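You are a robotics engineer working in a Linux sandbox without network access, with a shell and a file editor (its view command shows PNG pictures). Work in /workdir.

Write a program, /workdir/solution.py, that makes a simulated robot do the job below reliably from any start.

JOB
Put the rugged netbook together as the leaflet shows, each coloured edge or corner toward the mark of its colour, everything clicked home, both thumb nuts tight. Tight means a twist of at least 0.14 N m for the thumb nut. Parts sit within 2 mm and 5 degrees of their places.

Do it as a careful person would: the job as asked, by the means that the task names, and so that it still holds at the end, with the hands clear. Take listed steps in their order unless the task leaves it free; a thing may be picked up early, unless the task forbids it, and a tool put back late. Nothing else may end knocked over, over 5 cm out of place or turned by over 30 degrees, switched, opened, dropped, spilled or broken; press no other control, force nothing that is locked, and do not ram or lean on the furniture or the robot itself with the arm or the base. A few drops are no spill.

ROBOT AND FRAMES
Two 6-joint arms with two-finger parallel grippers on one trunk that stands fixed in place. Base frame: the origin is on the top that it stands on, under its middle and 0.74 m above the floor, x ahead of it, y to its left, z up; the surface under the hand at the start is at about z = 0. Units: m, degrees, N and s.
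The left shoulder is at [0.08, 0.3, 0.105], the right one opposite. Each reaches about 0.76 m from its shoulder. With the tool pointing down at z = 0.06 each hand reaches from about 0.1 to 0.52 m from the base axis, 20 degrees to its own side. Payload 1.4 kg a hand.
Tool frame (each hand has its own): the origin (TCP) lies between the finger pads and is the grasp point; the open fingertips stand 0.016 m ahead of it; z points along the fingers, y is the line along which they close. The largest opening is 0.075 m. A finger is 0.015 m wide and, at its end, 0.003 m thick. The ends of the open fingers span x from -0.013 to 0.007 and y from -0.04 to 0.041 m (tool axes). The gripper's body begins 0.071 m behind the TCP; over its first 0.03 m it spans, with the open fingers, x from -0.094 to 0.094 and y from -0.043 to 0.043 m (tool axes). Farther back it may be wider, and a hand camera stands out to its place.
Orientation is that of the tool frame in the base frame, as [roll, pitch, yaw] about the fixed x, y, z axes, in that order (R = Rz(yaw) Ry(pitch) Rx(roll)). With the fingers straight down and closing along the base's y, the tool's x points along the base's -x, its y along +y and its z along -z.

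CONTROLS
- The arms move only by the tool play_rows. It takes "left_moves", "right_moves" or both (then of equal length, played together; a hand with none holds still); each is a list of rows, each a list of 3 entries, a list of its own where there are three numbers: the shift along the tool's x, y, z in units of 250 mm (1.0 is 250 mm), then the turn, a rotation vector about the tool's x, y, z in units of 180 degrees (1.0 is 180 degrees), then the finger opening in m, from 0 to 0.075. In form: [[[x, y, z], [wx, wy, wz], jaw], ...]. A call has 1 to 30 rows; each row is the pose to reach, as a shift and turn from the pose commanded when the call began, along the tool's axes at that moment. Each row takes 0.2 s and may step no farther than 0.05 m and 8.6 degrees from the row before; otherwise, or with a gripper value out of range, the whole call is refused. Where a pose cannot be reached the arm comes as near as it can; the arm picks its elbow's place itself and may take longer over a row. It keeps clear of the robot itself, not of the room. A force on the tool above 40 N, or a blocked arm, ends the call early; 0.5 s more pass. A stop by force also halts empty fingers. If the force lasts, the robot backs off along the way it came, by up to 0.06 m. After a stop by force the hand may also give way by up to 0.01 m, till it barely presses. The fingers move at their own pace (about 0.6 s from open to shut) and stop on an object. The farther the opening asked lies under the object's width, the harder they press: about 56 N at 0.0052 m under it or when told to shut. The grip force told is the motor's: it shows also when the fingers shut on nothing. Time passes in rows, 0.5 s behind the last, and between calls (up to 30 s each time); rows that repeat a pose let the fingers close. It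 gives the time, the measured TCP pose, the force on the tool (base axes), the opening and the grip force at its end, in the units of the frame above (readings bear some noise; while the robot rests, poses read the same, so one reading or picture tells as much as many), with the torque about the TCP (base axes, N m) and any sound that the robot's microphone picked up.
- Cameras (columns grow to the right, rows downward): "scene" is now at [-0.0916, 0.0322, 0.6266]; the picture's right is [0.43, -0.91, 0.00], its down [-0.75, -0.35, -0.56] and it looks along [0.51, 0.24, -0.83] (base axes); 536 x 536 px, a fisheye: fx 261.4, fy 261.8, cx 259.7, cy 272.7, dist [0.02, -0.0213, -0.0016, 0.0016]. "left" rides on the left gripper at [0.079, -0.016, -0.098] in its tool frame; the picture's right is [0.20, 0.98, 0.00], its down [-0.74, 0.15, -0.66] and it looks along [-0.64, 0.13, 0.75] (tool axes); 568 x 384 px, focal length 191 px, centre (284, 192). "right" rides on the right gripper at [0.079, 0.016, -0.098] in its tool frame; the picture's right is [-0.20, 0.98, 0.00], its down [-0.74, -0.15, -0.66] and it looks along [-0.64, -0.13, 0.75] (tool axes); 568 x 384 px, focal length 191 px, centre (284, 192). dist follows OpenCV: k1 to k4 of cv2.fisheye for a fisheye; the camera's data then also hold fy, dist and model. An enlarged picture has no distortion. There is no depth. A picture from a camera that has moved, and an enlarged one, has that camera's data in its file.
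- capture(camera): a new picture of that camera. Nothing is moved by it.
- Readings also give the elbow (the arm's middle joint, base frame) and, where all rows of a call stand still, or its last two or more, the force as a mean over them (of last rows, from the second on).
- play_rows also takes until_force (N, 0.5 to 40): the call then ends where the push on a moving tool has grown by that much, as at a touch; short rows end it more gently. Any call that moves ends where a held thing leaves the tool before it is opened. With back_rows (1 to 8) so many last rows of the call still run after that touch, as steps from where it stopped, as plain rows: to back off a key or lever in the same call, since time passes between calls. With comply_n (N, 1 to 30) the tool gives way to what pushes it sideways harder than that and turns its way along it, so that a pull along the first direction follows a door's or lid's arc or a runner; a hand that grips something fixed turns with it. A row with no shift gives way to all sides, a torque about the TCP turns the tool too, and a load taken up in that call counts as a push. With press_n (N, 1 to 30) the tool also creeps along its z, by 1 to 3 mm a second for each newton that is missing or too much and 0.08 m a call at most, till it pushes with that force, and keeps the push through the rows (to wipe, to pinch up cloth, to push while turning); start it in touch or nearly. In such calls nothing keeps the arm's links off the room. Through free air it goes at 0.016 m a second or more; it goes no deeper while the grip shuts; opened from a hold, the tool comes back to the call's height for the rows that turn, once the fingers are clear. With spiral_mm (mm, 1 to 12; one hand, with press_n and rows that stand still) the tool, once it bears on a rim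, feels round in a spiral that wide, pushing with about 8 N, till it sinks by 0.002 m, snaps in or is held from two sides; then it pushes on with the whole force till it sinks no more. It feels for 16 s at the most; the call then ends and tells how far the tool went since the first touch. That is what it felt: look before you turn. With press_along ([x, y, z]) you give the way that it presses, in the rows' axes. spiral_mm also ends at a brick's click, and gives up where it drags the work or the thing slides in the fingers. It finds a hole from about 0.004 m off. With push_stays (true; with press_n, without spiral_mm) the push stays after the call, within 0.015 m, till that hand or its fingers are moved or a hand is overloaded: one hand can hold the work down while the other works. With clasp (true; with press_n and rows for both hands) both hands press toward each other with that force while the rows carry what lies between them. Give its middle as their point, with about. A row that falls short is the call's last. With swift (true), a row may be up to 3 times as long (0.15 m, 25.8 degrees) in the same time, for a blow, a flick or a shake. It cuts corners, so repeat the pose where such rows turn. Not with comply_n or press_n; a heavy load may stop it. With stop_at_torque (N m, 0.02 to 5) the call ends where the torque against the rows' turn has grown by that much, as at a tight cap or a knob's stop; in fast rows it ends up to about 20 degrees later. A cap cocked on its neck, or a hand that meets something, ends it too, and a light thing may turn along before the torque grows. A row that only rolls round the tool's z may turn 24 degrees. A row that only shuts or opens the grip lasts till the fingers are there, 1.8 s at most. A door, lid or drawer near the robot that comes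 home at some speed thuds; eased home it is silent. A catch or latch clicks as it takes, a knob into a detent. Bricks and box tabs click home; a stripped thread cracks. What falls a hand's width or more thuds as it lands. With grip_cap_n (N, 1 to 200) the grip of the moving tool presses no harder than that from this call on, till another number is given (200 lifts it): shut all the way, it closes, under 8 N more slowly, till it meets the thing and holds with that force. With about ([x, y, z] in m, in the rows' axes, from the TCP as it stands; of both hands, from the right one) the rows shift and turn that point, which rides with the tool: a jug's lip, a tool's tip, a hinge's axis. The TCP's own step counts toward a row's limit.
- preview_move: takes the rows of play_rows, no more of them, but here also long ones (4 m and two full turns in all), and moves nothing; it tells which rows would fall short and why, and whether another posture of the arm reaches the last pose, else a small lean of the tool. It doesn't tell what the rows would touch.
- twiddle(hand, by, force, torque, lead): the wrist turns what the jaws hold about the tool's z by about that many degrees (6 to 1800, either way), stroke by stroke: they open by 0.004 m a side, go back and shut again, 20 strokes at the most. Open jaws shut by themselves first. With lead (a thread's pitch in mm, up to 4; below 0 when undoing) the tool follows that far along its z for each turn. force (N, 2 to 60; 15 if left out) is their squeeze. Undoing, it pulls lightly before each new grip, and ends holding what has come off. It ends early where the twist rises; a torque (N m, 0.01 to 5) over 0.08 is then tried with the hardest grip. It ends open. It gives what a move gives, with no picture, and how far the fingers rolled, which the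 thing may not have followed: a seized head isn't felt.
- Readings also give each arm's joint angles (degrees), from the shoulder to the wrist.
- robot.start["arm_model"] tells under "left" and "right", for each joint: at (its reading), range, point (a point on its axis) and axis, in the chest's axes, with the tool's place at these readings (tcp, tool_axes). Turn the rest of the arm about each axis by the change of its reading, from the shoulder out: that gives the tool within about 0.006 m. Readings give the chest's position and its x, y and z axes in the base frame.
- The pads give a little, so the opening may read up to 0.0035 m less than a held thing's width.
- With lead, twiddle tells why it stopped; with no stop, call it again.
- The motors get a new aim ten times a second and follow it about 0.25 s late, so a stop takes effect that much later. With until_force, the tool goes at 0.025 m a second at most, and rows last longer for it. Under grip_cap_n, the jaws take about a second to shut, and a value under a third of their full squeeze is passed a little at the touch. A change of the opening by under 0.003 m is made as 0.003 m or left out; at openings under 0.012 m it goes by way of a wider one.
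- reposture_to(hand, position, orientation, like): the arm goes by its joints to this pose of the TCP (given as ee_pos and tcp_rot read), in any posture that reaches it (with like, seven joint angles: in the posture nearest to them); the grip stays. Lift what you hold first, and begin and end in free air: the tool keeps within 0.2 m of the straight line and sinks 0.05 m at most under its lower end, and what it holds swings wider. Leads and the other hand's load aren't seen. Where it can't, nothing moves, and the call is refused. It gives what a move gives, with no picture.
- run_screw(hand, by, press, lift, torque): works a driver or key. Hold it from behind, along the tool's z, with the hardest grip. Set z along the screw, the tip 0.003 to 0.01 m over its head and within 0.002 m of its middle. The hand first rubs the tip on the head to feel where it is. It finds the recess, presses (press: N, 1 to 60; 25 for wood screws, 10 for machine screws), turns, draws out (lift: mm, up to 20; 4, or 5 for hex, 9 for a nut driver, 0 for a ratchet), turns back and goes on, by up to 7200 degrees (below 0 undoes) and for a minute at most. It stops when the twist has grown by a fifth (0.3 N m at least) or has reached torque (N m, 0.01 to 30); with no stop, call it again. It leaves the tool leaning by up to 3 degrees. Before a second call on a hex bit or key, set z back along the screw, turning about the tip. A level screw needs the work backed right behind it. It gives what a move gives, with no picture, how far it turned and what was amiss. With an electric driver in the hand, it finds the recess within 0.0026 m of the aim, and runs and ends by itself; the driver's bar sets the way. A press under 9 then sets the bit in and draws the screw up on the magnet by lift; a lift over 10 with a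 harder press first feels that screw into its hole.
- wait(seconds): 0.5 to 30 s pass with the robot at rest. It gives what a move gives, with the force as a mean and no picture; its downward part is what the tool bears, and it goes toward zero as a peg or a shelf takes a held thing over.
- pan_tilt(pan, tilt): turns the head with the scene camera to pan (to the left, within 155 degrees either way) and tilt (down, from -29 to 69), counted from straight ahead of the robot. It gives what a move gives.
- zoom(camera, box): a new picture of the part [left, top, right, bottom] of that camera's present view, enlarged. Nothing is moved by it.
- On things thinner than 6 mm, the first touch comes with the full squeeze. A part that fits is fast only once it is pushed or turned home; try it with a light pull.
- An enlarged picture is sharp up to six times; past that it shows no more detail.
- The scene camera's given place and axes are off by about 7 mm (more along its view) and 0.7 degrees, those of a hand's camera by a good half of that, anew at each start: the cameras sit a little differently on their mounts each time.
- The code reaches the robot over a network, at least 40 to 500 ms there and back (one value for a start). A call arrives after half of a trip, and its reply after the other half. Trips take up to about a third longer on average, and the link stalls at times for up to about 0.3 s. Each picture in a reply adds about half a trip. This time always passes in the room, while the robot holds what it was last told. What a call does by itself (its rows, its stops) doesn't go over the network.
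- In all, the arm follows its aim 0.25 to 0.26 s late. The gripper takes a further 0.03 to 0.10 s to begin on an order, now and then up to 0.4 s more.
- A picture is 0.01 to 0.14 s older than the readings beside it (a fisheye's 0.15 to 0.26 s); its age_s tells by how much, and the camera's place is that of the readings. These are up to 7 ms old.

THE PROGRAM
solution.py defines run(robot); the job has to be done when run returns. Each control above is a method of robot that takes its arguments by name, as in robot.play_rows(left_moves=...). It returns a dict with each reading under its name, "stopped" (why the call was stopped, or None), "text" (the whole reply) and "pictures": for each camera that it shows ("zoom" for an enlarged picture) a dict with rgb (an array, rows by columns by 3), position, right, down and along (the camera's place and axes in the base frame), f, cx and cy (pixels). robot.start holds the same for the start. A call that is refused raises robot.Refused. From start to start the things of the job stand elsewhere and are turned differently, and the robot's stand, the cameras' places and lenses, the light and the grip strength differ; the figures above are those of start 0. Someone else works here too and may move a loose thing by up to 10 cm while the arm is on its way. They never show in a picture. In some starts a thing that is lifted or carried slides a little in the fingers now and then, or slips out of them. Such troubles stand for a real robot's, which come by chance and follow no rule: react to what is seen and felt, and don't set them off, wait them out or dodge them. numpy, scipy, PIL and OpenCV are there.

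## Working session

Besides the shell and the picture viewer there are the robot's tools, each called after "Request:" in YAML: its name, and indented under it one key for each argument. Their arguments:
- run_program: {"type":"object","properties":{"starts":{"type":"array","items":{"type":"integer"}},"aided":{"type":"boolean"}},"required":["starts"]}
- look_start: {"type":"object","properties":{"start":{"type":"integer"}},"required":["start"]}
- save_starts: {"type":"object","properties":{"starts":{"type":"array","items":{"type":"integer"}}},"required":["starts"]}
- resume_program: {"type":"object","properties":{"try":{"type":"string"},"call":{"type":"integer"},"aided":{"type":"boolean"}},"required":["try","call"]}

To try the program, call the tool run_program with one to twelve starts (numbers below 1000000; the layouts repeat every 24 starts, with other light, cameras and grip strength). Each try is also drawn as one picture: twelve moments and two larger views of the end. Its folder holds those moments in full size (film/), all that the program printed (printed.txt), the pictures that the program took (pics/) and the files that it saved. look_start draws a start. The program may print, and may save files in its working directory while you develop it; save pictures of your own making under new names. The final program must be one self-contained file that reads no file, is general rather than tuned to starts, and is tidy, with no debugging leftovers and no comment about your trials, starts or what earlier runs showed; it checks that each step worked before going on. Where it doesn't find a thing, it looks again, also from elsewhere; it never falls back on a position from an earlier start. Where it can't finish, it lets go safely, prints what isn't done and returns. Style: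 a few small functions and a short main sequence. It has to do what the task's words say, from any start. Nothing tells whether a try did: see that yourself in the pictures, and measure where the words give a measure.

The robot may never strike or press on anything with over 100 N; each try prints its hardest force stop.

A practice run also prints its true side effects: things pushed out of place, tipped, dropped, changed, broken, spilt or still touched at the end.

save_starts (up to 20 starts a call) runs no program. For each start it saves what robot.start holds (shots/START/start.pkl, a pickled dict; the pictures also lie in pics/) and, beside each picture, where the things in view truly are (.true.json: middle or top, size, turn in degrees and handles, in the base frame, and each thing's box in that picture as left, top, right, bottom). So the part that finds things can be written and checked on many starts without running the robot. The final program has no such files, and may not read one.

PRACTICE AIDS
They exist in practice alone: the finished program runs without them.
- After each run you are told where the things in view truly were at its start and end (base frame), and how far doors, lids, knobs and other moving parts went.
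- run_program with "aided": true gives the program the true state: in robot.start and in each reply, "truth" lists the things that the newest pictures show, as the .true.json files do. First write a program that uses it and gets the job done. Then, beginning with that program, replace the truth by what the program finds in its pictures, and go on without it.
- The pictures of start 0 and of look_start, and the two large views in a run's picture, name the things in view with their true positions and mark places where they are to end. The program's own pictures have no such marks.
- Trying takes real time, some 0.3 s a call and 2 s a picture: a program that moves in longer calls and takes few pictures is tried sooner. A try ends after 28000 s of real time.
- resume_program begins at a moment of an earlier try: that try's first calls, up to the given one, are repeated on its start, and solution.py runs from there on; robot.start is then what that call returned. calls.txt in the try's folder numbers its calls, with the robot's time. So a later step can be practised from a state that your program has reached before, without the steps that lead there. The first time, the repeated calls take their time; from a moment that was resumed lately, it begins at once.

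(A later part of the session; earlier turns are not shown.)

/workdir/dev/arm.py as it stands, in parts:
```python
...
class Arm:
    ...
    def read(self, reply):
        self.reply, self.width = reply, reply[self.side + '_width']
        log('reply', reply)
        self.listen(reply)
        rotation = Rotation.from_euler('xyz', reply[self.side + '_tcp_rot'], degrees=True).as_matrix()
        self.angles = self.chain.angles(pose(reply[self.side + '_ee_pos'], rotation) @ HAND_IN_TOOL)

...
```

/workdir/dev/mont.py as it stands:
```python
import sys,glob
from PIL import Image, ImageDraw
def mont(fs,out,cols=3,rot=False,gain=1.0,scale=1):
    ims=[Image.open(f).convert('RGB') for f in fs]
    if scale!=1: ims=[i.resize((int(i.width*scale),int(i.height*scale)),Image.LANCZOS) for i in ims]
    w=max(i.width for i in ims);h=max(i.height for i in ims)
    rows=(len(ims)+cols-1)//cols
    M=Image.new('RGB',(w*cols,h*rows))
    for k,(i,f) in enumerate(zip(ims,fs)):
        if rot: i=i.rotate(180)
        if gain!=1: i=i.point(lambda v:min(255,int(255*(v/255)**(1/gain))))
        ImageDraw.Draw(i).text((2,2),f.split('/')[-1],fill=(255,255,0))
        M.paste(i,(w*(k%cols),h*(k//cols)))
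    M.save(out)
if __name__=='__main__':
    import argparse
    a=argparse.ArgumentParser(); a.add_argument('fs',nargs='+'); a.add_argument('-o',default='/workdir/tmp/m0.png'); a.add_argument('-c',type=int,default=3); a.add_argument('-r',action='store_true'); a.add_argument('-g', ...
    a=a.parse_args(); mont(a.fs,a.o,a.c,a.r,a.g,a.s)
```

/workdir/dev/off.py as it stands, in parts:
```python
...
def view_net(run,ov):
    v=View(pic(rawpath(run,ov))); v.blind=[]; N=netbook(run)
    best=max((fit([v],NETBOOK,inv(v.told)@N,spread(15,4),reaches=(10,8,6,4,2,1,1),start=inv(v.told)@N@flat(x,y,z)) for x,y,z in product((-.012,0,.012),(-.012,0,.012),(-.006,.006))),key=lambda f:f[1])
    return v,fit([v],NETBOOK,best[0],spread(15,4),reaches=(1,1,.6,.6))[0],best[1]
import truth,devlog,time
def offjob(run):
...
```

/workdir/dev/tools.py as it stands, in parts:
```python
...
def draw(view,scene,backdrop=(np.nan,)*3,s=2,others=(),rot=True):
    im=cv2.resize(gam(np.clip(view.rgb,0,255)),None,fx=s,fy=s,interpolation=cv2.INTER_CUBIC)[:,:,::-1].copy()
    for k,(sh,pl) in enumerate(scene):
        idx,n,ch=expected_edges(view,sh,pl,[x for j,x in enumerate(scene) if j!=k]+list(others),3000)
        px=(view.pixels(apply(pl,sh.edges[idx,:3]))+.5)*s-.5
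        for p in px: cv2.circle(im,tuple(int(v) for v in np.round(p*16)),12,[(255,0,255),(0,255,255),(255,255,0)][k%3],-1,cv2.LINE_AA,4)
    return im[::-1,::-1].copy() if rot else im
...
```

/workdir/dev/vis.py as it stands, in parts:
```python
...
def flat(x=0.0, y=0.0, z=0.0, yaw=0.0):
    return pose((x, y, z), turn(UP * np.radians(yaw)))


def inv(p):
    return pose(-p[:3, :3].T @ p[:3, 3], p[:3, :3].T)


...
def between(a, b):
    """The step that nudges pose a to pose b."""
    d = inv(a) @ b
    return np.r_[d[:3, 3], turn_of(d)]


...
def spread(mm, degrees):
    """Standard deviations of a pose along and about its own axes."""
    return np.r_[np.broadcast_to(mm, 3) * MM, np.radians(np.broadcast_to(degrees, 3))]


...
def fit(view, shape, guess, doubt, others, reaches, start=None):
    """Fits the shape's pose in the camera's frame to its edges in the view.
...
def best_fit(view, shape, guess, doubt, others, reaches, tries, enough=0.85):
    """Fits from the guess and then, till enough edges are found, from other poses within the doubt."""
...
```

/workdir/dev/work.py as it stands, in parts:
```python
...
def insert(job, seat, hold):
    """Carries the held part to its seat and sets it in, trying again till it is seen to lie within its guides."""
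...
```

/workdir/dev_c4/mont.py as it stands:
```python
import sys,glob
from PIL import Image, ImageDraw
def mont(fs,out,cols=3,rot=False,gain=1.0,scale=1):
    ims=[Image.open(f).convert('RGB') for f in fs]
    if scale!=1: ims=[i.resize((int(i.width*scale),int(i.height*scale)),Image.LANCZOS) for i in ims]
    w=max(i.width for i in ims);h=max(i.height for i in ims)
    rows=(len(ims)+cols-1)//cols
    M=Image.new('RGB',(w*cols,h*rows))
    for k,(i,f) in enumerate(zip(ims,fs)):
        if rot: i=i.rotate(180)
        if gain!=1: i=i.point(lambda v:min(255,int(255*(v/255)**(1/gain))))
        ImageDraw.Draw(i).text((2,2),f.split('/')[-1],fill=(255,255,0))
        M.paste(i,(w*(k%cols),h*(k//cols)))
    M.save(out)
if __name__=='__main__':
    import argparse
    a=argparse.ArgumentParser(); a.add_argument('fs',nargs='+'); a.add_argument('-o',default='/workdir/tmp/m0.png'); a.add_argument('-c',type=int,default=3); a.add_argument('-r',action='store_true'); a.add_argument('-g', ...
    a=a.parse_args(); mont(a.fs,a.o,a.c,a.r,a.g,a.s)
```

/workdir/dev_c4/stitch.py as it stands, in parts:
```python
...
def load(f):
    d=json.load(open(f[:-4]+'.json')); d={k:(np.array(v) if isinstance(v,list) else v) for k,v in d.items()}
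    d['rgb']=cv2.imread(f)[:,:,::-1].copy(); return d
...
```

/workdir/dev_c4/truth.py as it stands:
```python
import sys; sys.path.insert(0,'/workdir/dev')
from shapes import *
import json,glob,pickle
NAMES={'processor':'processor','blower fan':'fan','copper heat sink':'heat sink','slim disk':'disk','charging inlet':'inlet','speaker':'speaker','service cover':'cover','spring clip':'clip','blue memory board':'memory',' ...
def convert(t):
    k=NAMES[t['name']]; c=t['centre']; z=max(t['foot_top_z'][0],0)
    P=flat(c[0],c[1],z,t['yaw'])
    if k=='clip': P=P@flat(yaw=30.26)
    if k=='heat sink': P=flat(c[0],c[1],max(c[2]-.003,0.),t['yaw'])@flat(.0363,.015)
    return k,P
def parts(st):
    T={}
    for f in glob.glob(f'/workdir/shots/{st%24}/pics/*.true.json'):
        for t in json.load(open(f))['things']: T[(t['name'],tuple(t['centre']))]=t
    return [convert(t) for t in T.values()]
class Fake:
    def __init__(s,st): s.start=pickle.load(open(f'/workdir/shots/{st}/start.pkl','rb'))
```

View /workdir/tmp/m0.png

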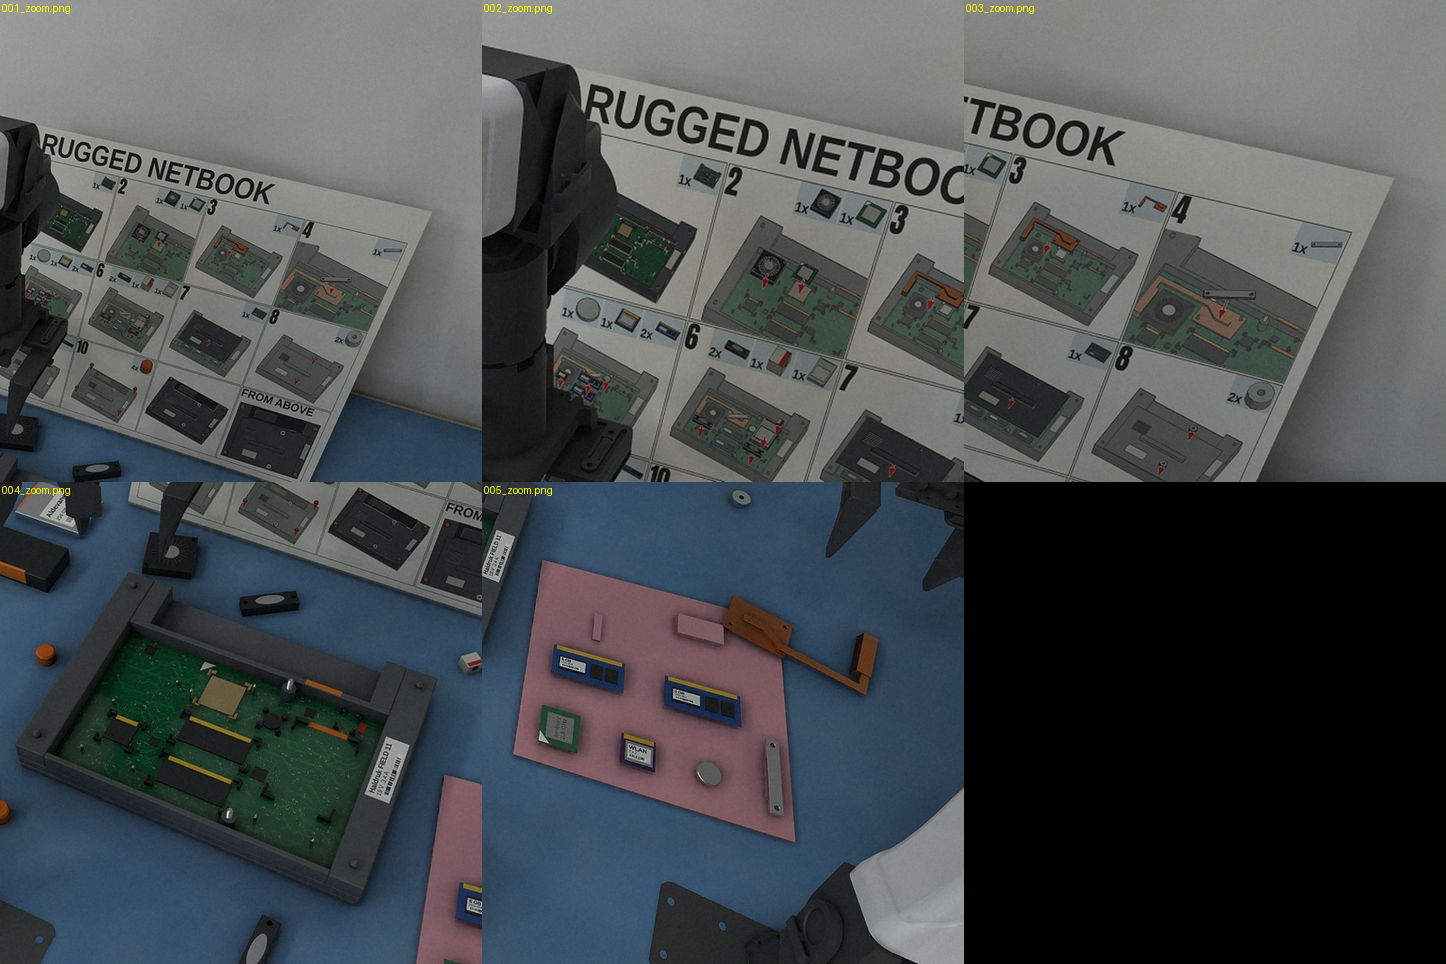

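```bash
cd /workdir; python - <<'E'
import re
s=open('dev/off.py').read()
old=s[s.index("    best=max((fit([v]"):s.index("import truth,devlog,time")]
new='''    best=max((fit(v,NETBOOK,inv(v.told)@N,spread(15,4),[],(10,8,6,4,2,1,1),inv(v.told)@N@flat(x,y,z)) for x,y,z in product((-.012,0,.012),(-.012,0,.012),(-.006,.006))),key=lambda f:f[1])
    return v,fit(v,NETBOOK,best[0],spread(15,4),[],(1,1,.6,.6))[0],best[1]
'''
open('dev/off.py','w').write(s.replace(old,new))
E
cat dev/an021c.py; python - <<'E'
import pickle,sys
sys.path.insert(0,'/workdir/dev')
import vis
d=pickle.load(open('/workdir/tmp/insp.pkl','rb'))
print(type(d),len(d)); 
for x in (d if isinstance(d,list) else d.items()): print([ (type(y).__name__ if not isinstance(y,(str,int,float,tuple)) else y) for y in x])
E
grep -n "pic\|inspect\|MISHAP" runs/021_start0/log.txt | sed -n 1,200p | grep -B3 -A1 "inlet" | head -20; sed -n 1,63p dev/tools.py | head -30
```

```text
from off import *
cases=[('021_start1',14,4),('021_start1',13,4),('021_start1',25,5),('021_start1',26,5),('021_start1',27,5),('021_start1',31,5),('021_start1',23,5),('021_start1',38,6),('021_start1',37,6),('021_start8',5,0),('021_start8',10,1),('021_start0',10,8),('021_start0',16,9),('021_start0',38,11),('021_start0',43,16),('021_start0',44,16),('021_start0',51,17),('021_start0',52,17),('021_start0',54,17),('021_start18',13,13),('021_start18',10,13)]
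out=[]
for run,ov,s in cases:
    v,net,sh=view_net(run,ov); out.append((run,ov,s,v,net))
    seat=SEATS[s]; g=net@seat.place; t=(2,2,.01 if KINDS[seat.kind].turns>2 else 4)
    r=[]
    for dz in (2,10):
        p,share,cov=fit([v],SHAPES[seat.kind],g,spread((dz*2,dz*2,dz),t),[(NETBOOK,net)],reaches=(3,2,1,.6,.6))
        r+=['%.2f'%share,between(g,p)*U,'sd %.1f'%(cov[2,2]**.5*1e3)]
    print(run[-7:],ov,seat.kind,'%.2f'%sh,*r)
pickle.dump(out,open('/workdir/tmp/insp.pkl','wb'))
<class 'list'> 21
['021_start1', 14, 4, 'View', 'ndarray']
['021_start1', 13, 4, 'View', 'ndarray']
['021_start1', 25, 5, 'View', 'ndarray']
['021_start1', 26, 5, 'View', 'ndarray']
['021_start1', 27, 5, 'View', 'ndarray']
['021_start1', 31, 5, 'View', 'ndarray']
['021_start1', 23, 5, 'View', 'ndarray']
['021_start1', 38, 6, 'View', 'ndarray']
['021_start1', 37, 6, 'View', 'ndarray']
['021_start8', 5, 0, 'View', 'ndarray']
['021_start8', 10, 1, 'View', 'ndarray']
['021_start0', 10, 8, 'View', 'ndarray']
['021_start0', 16, 9, 'View', 'ndarray']
['021_start0', 38, 11, 'View', 'ndarray']
['021_start0', 43, 16, 'View', 'ndarray']
['021_start0', 44, 16, 'View', 'ndarray']
['021_start0', 51, 17, 'View', 'ndarray']
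['021_start0', 52, 17, 'View', 'ndarray']
['021_start0', 54, 17, 'View', 'ndarray']
['021_start18', 13, 13, 'View', 'ndarray']
['021_start18', 10, 13, 'View', 'ndarray']
326:356/462 pic 18 held
336:362/470 pic 19 held
345:370/486 pic 20 held
355:383/507 inspect inlet 0.22 [0.75 2.38 0.79 0.12 0.53 0.87]
356:383/507 pic 21 inspect
357:383/507 MISHAP the inlet isn't seen where it was put
390:447/590 pic 22 sweep
--
462:572/726 pic 30 sweep
483:581/739 pic 31 sweep
499:606/761 pic 32 sweep
500:606/761 MISHAP no inlet is seen
514:642/789 pic 33 locate
import sys; sys.path.insert(0,'/workdir/dev')
from vis import *
import pickle, json, glob
from stitch import load, gam
def draw(view,scene,backdrop=(np.nan,)*3,s=2,others=(),rot=True):
    im=cv2.resize(gam(np.clip(view.rgb,0,255)),None,fx=s,fy=s,interpolation=cv2.INTER_CUBIC)[:,:,::-1].copy()
    for k,(sh,pl) in enumerate(scene):
        idx,n,ch=expected_edges(view,sh,pl,[x for j,x in enumerate(scene) if j!=k]+list(others),3000)
        px=(view.pixels(apply(pl,sh.edges[idx,:3]))+.5)*s-.5
        for p in px: cv2.circle(im,tuple(int(v) for v in np.round(p*16)),12,[(255,0,255),(0,255,255),(255,255,0)][k%3],-1,cv2.LINE_AA,4)
    return im[::-1,::-1].copy() if rot else im
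def fit_params(build,p0,data,reaches=(2,1,.6,.5),backdrop=(np.nan,)*3,sig=3.,free_pose=None,spacing=1.0137*MM,quiet=False):
    """build(p)->prisms; data: list of [views, place, others, guess]; joint fit of parameters (mm) and, optionally, poses"""
    names=list(p0); p=dict(p0); n=len(names); N=n+(6*len(data) if free_pose is not None else 0)
    for reach in reaches:
        cache={}
        def shape_for(arg):
            if arg not in cache:
                bl=(lambda p:build(p)) if arg is None else (lambda p:build(p,arg))
                sh=Shape(bl(p),spacing); dP=[]
                for k in names:
                    for eps in (1e-4,-1e-4):
                        s2=Shape(bl({**p,k:p[k]+eps}),spacing)
                        if len(s2.edges)==len(sh.edges) and np.abs(s2.edges[:,:3]-sh.edges[:,:3]).max()<1e-5: break
                    else: raise Exception(k)
                    dP.append((s2.edges[:,:3]-sh.edges[:,:3])/eps)
                cache[arg]=sh,np.array(dP)
            return cache[arg]
        J=[];O=[];W=[];S=[]
        for di,(views,place,others,_) in enumerate(data):
```

```bash
cd /workdir/dev; cat > t_meas.py <<'E'
import sys
sys.path.insert(0,'/workdir/dev')
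from off import *
out=pickle.load(open('/workdir/tmp/insp.pkl','rb'))
if len(out)==21:
    for run,ov,s in [('021_start0',21,10),('021_start8',25,15),('021_start8',26,15)]:
        v,net,sh=view_net(run,ov); out.append((run,ov,s,v,net)); print(sh)
    pickle.dump(out,open('/workdir/tmp/insp.pkl','wb'))
ims=[]
for run,ov,s,v,net in out:
    seat=SEATS[s]; g=net@seat.place; spin=.01 if KINDS[seat.kind].turns>2 else 1; sh=SHAPES[seat.kind]; others=[(NETBOOK,net)]
    t=time.time()
    near=best_fit(v,sh,g,spread((3,3,2),(2,2,4*spin)),others,(3,2,1,.6),6,0.75); t1=time.time()-t
    r=['%.2f'%near[1],between(g,near[0])*U,'%.1fs'%t1]
    if near[1]<0.75:
        t=time.time()
        far=best_fit(v,sh,g@flat(z=.004),spread((6,6,4),(12,12,25*spin)),others,(5,3,2,1,.6),40,0.75)
        r+=['FAR %.2f'%far[1],between(g,far[0])*U,'%.1fs'%(time.time()-t)]
        f=f'/workdir/tmp/v{len(ims)}.png'; cv2.imwrite(f,draw(v,[(sh,far[0])],s=1,others=others)); ims.append(f)
    print(run[-7:],ov,seat.kind,*r)
from mont import mont
mont(ims,'/workdir/tmp/m0.png',3,scale=.9)
E
python t_meas.py
```

```text
0.9144981412639405
0.6785714285714286
0.71
_start1 14 coin cell 1.00 [ 0.06 -0.33  0.14  0.53  0.18  0.  ] 0.0s
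_start1 13 coin cell 0.98 [-0.33 -0.18  1.38  0.36  0.34  0.  ] 0.0s
_start1 25 wireless card 0.83 [ 0.81 -0.77  1.79  0.01 -0.59 -0.11] 0.1s
_start1 26 wireless card 0.84 [ 0.88 -0.77  1.78  0.26 -0.34 -0.03] 0.1s
_start1 27 wireless card 0.88 [ 0.58 -0.32  2.34  1.32  0.08  0.02] 0.1s
_start1 31 wireless card 0.94 [ 0.56  0.06  0.6   0.42  0.62 -0.16] 0.1s
_start1 23 wireless card 0.92 [ 0.14 -0.31  2.45 -0.14 -0.27  0.  ] 0.1s
_start1 38 memory 0.92 [-0.01  0.09  0.82  1.04  0.17 -0.18] 0.2s
_start1 37 memory 0.90 [ 0.19 -0.27  2.18  1.2   0.19 -0.24] 0.2s
_start8 5 fan 0.92 [-0.16  0.67 -0.46  0.33 -0.16  0.06] 0.1s
_start8 10 processor 0.76 [-0.2   0.14  0.01  0.95 -0.39  0.18] 0.1s
_start0 10 speaker 0.81 [-0.06  0.71 -0.46  1.25 -0.42 -0.14] 0.1s
_start0 16 speaker 0.56 [-0.11 -0.35 -0.32 -0.2   0.08  0.16] 0.6s FAR 0.56 [-6.97 -3.22  9.49 -4.58  6.76  0.93] 3.7s
_start0 38 disk 0.99 [-0.25 -0.64 -0.01  0.23 -0.31 -0.09] 0.1s
_start0 43 foot 0.85 [-1.13  0.41  0.32 -0.05 -0.   -0.  ] 0.0s
_start0 44 foot 0.76 [0.13 0.07 0.48 0.31 0.26 0.  ] 0.0s
_start0 51 foot 0.96 [-0.14  0.16 -0.34 -0.21  0.12  0.  ] 0.0s
_start0 52 foot 0.98 [ 0.26 -0.1  -0.1   0.07 -0.17 -0.  ] 0.0s
_start0 54 foot 0.96 [ 0.17 -0.01  0.23 -0.29  0.63 -0.  ] 0.0s
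start18 13 nut 0.90 [ 0.22  0.41 -1.2  -0.17  0.14  0.  ] 0.0s
start18 10 nut 0.91 [ 2.71  0.73 -0.85  0.33  0.25  0.  ] 0.0s
_start0 21 inlet 0.27 [ 0.73 -0.54 -0.31 -0.2  -0.69 -0.26] 0.4s FAR 0.93 [-1.42 -0.59 -0.07  0.48 -0.88 34.29] 0.1s
_start8 25 battery 0.39 [-0.19  0.56 -0.   -0.03  0.43  0.85] 0.5s FAR 0.69 [ -1.67   1.56   7.8   -7.52 -10.98  -1.65] 4.6s
_start8 26 battery 0.33 [-0.11  1.08  0.77 -0.09 -0.52  1.54] 0.5s FAR 0.68 [  0.84  -0.99   6.4  -22.11  -0.03   0.14] 5.2s
```

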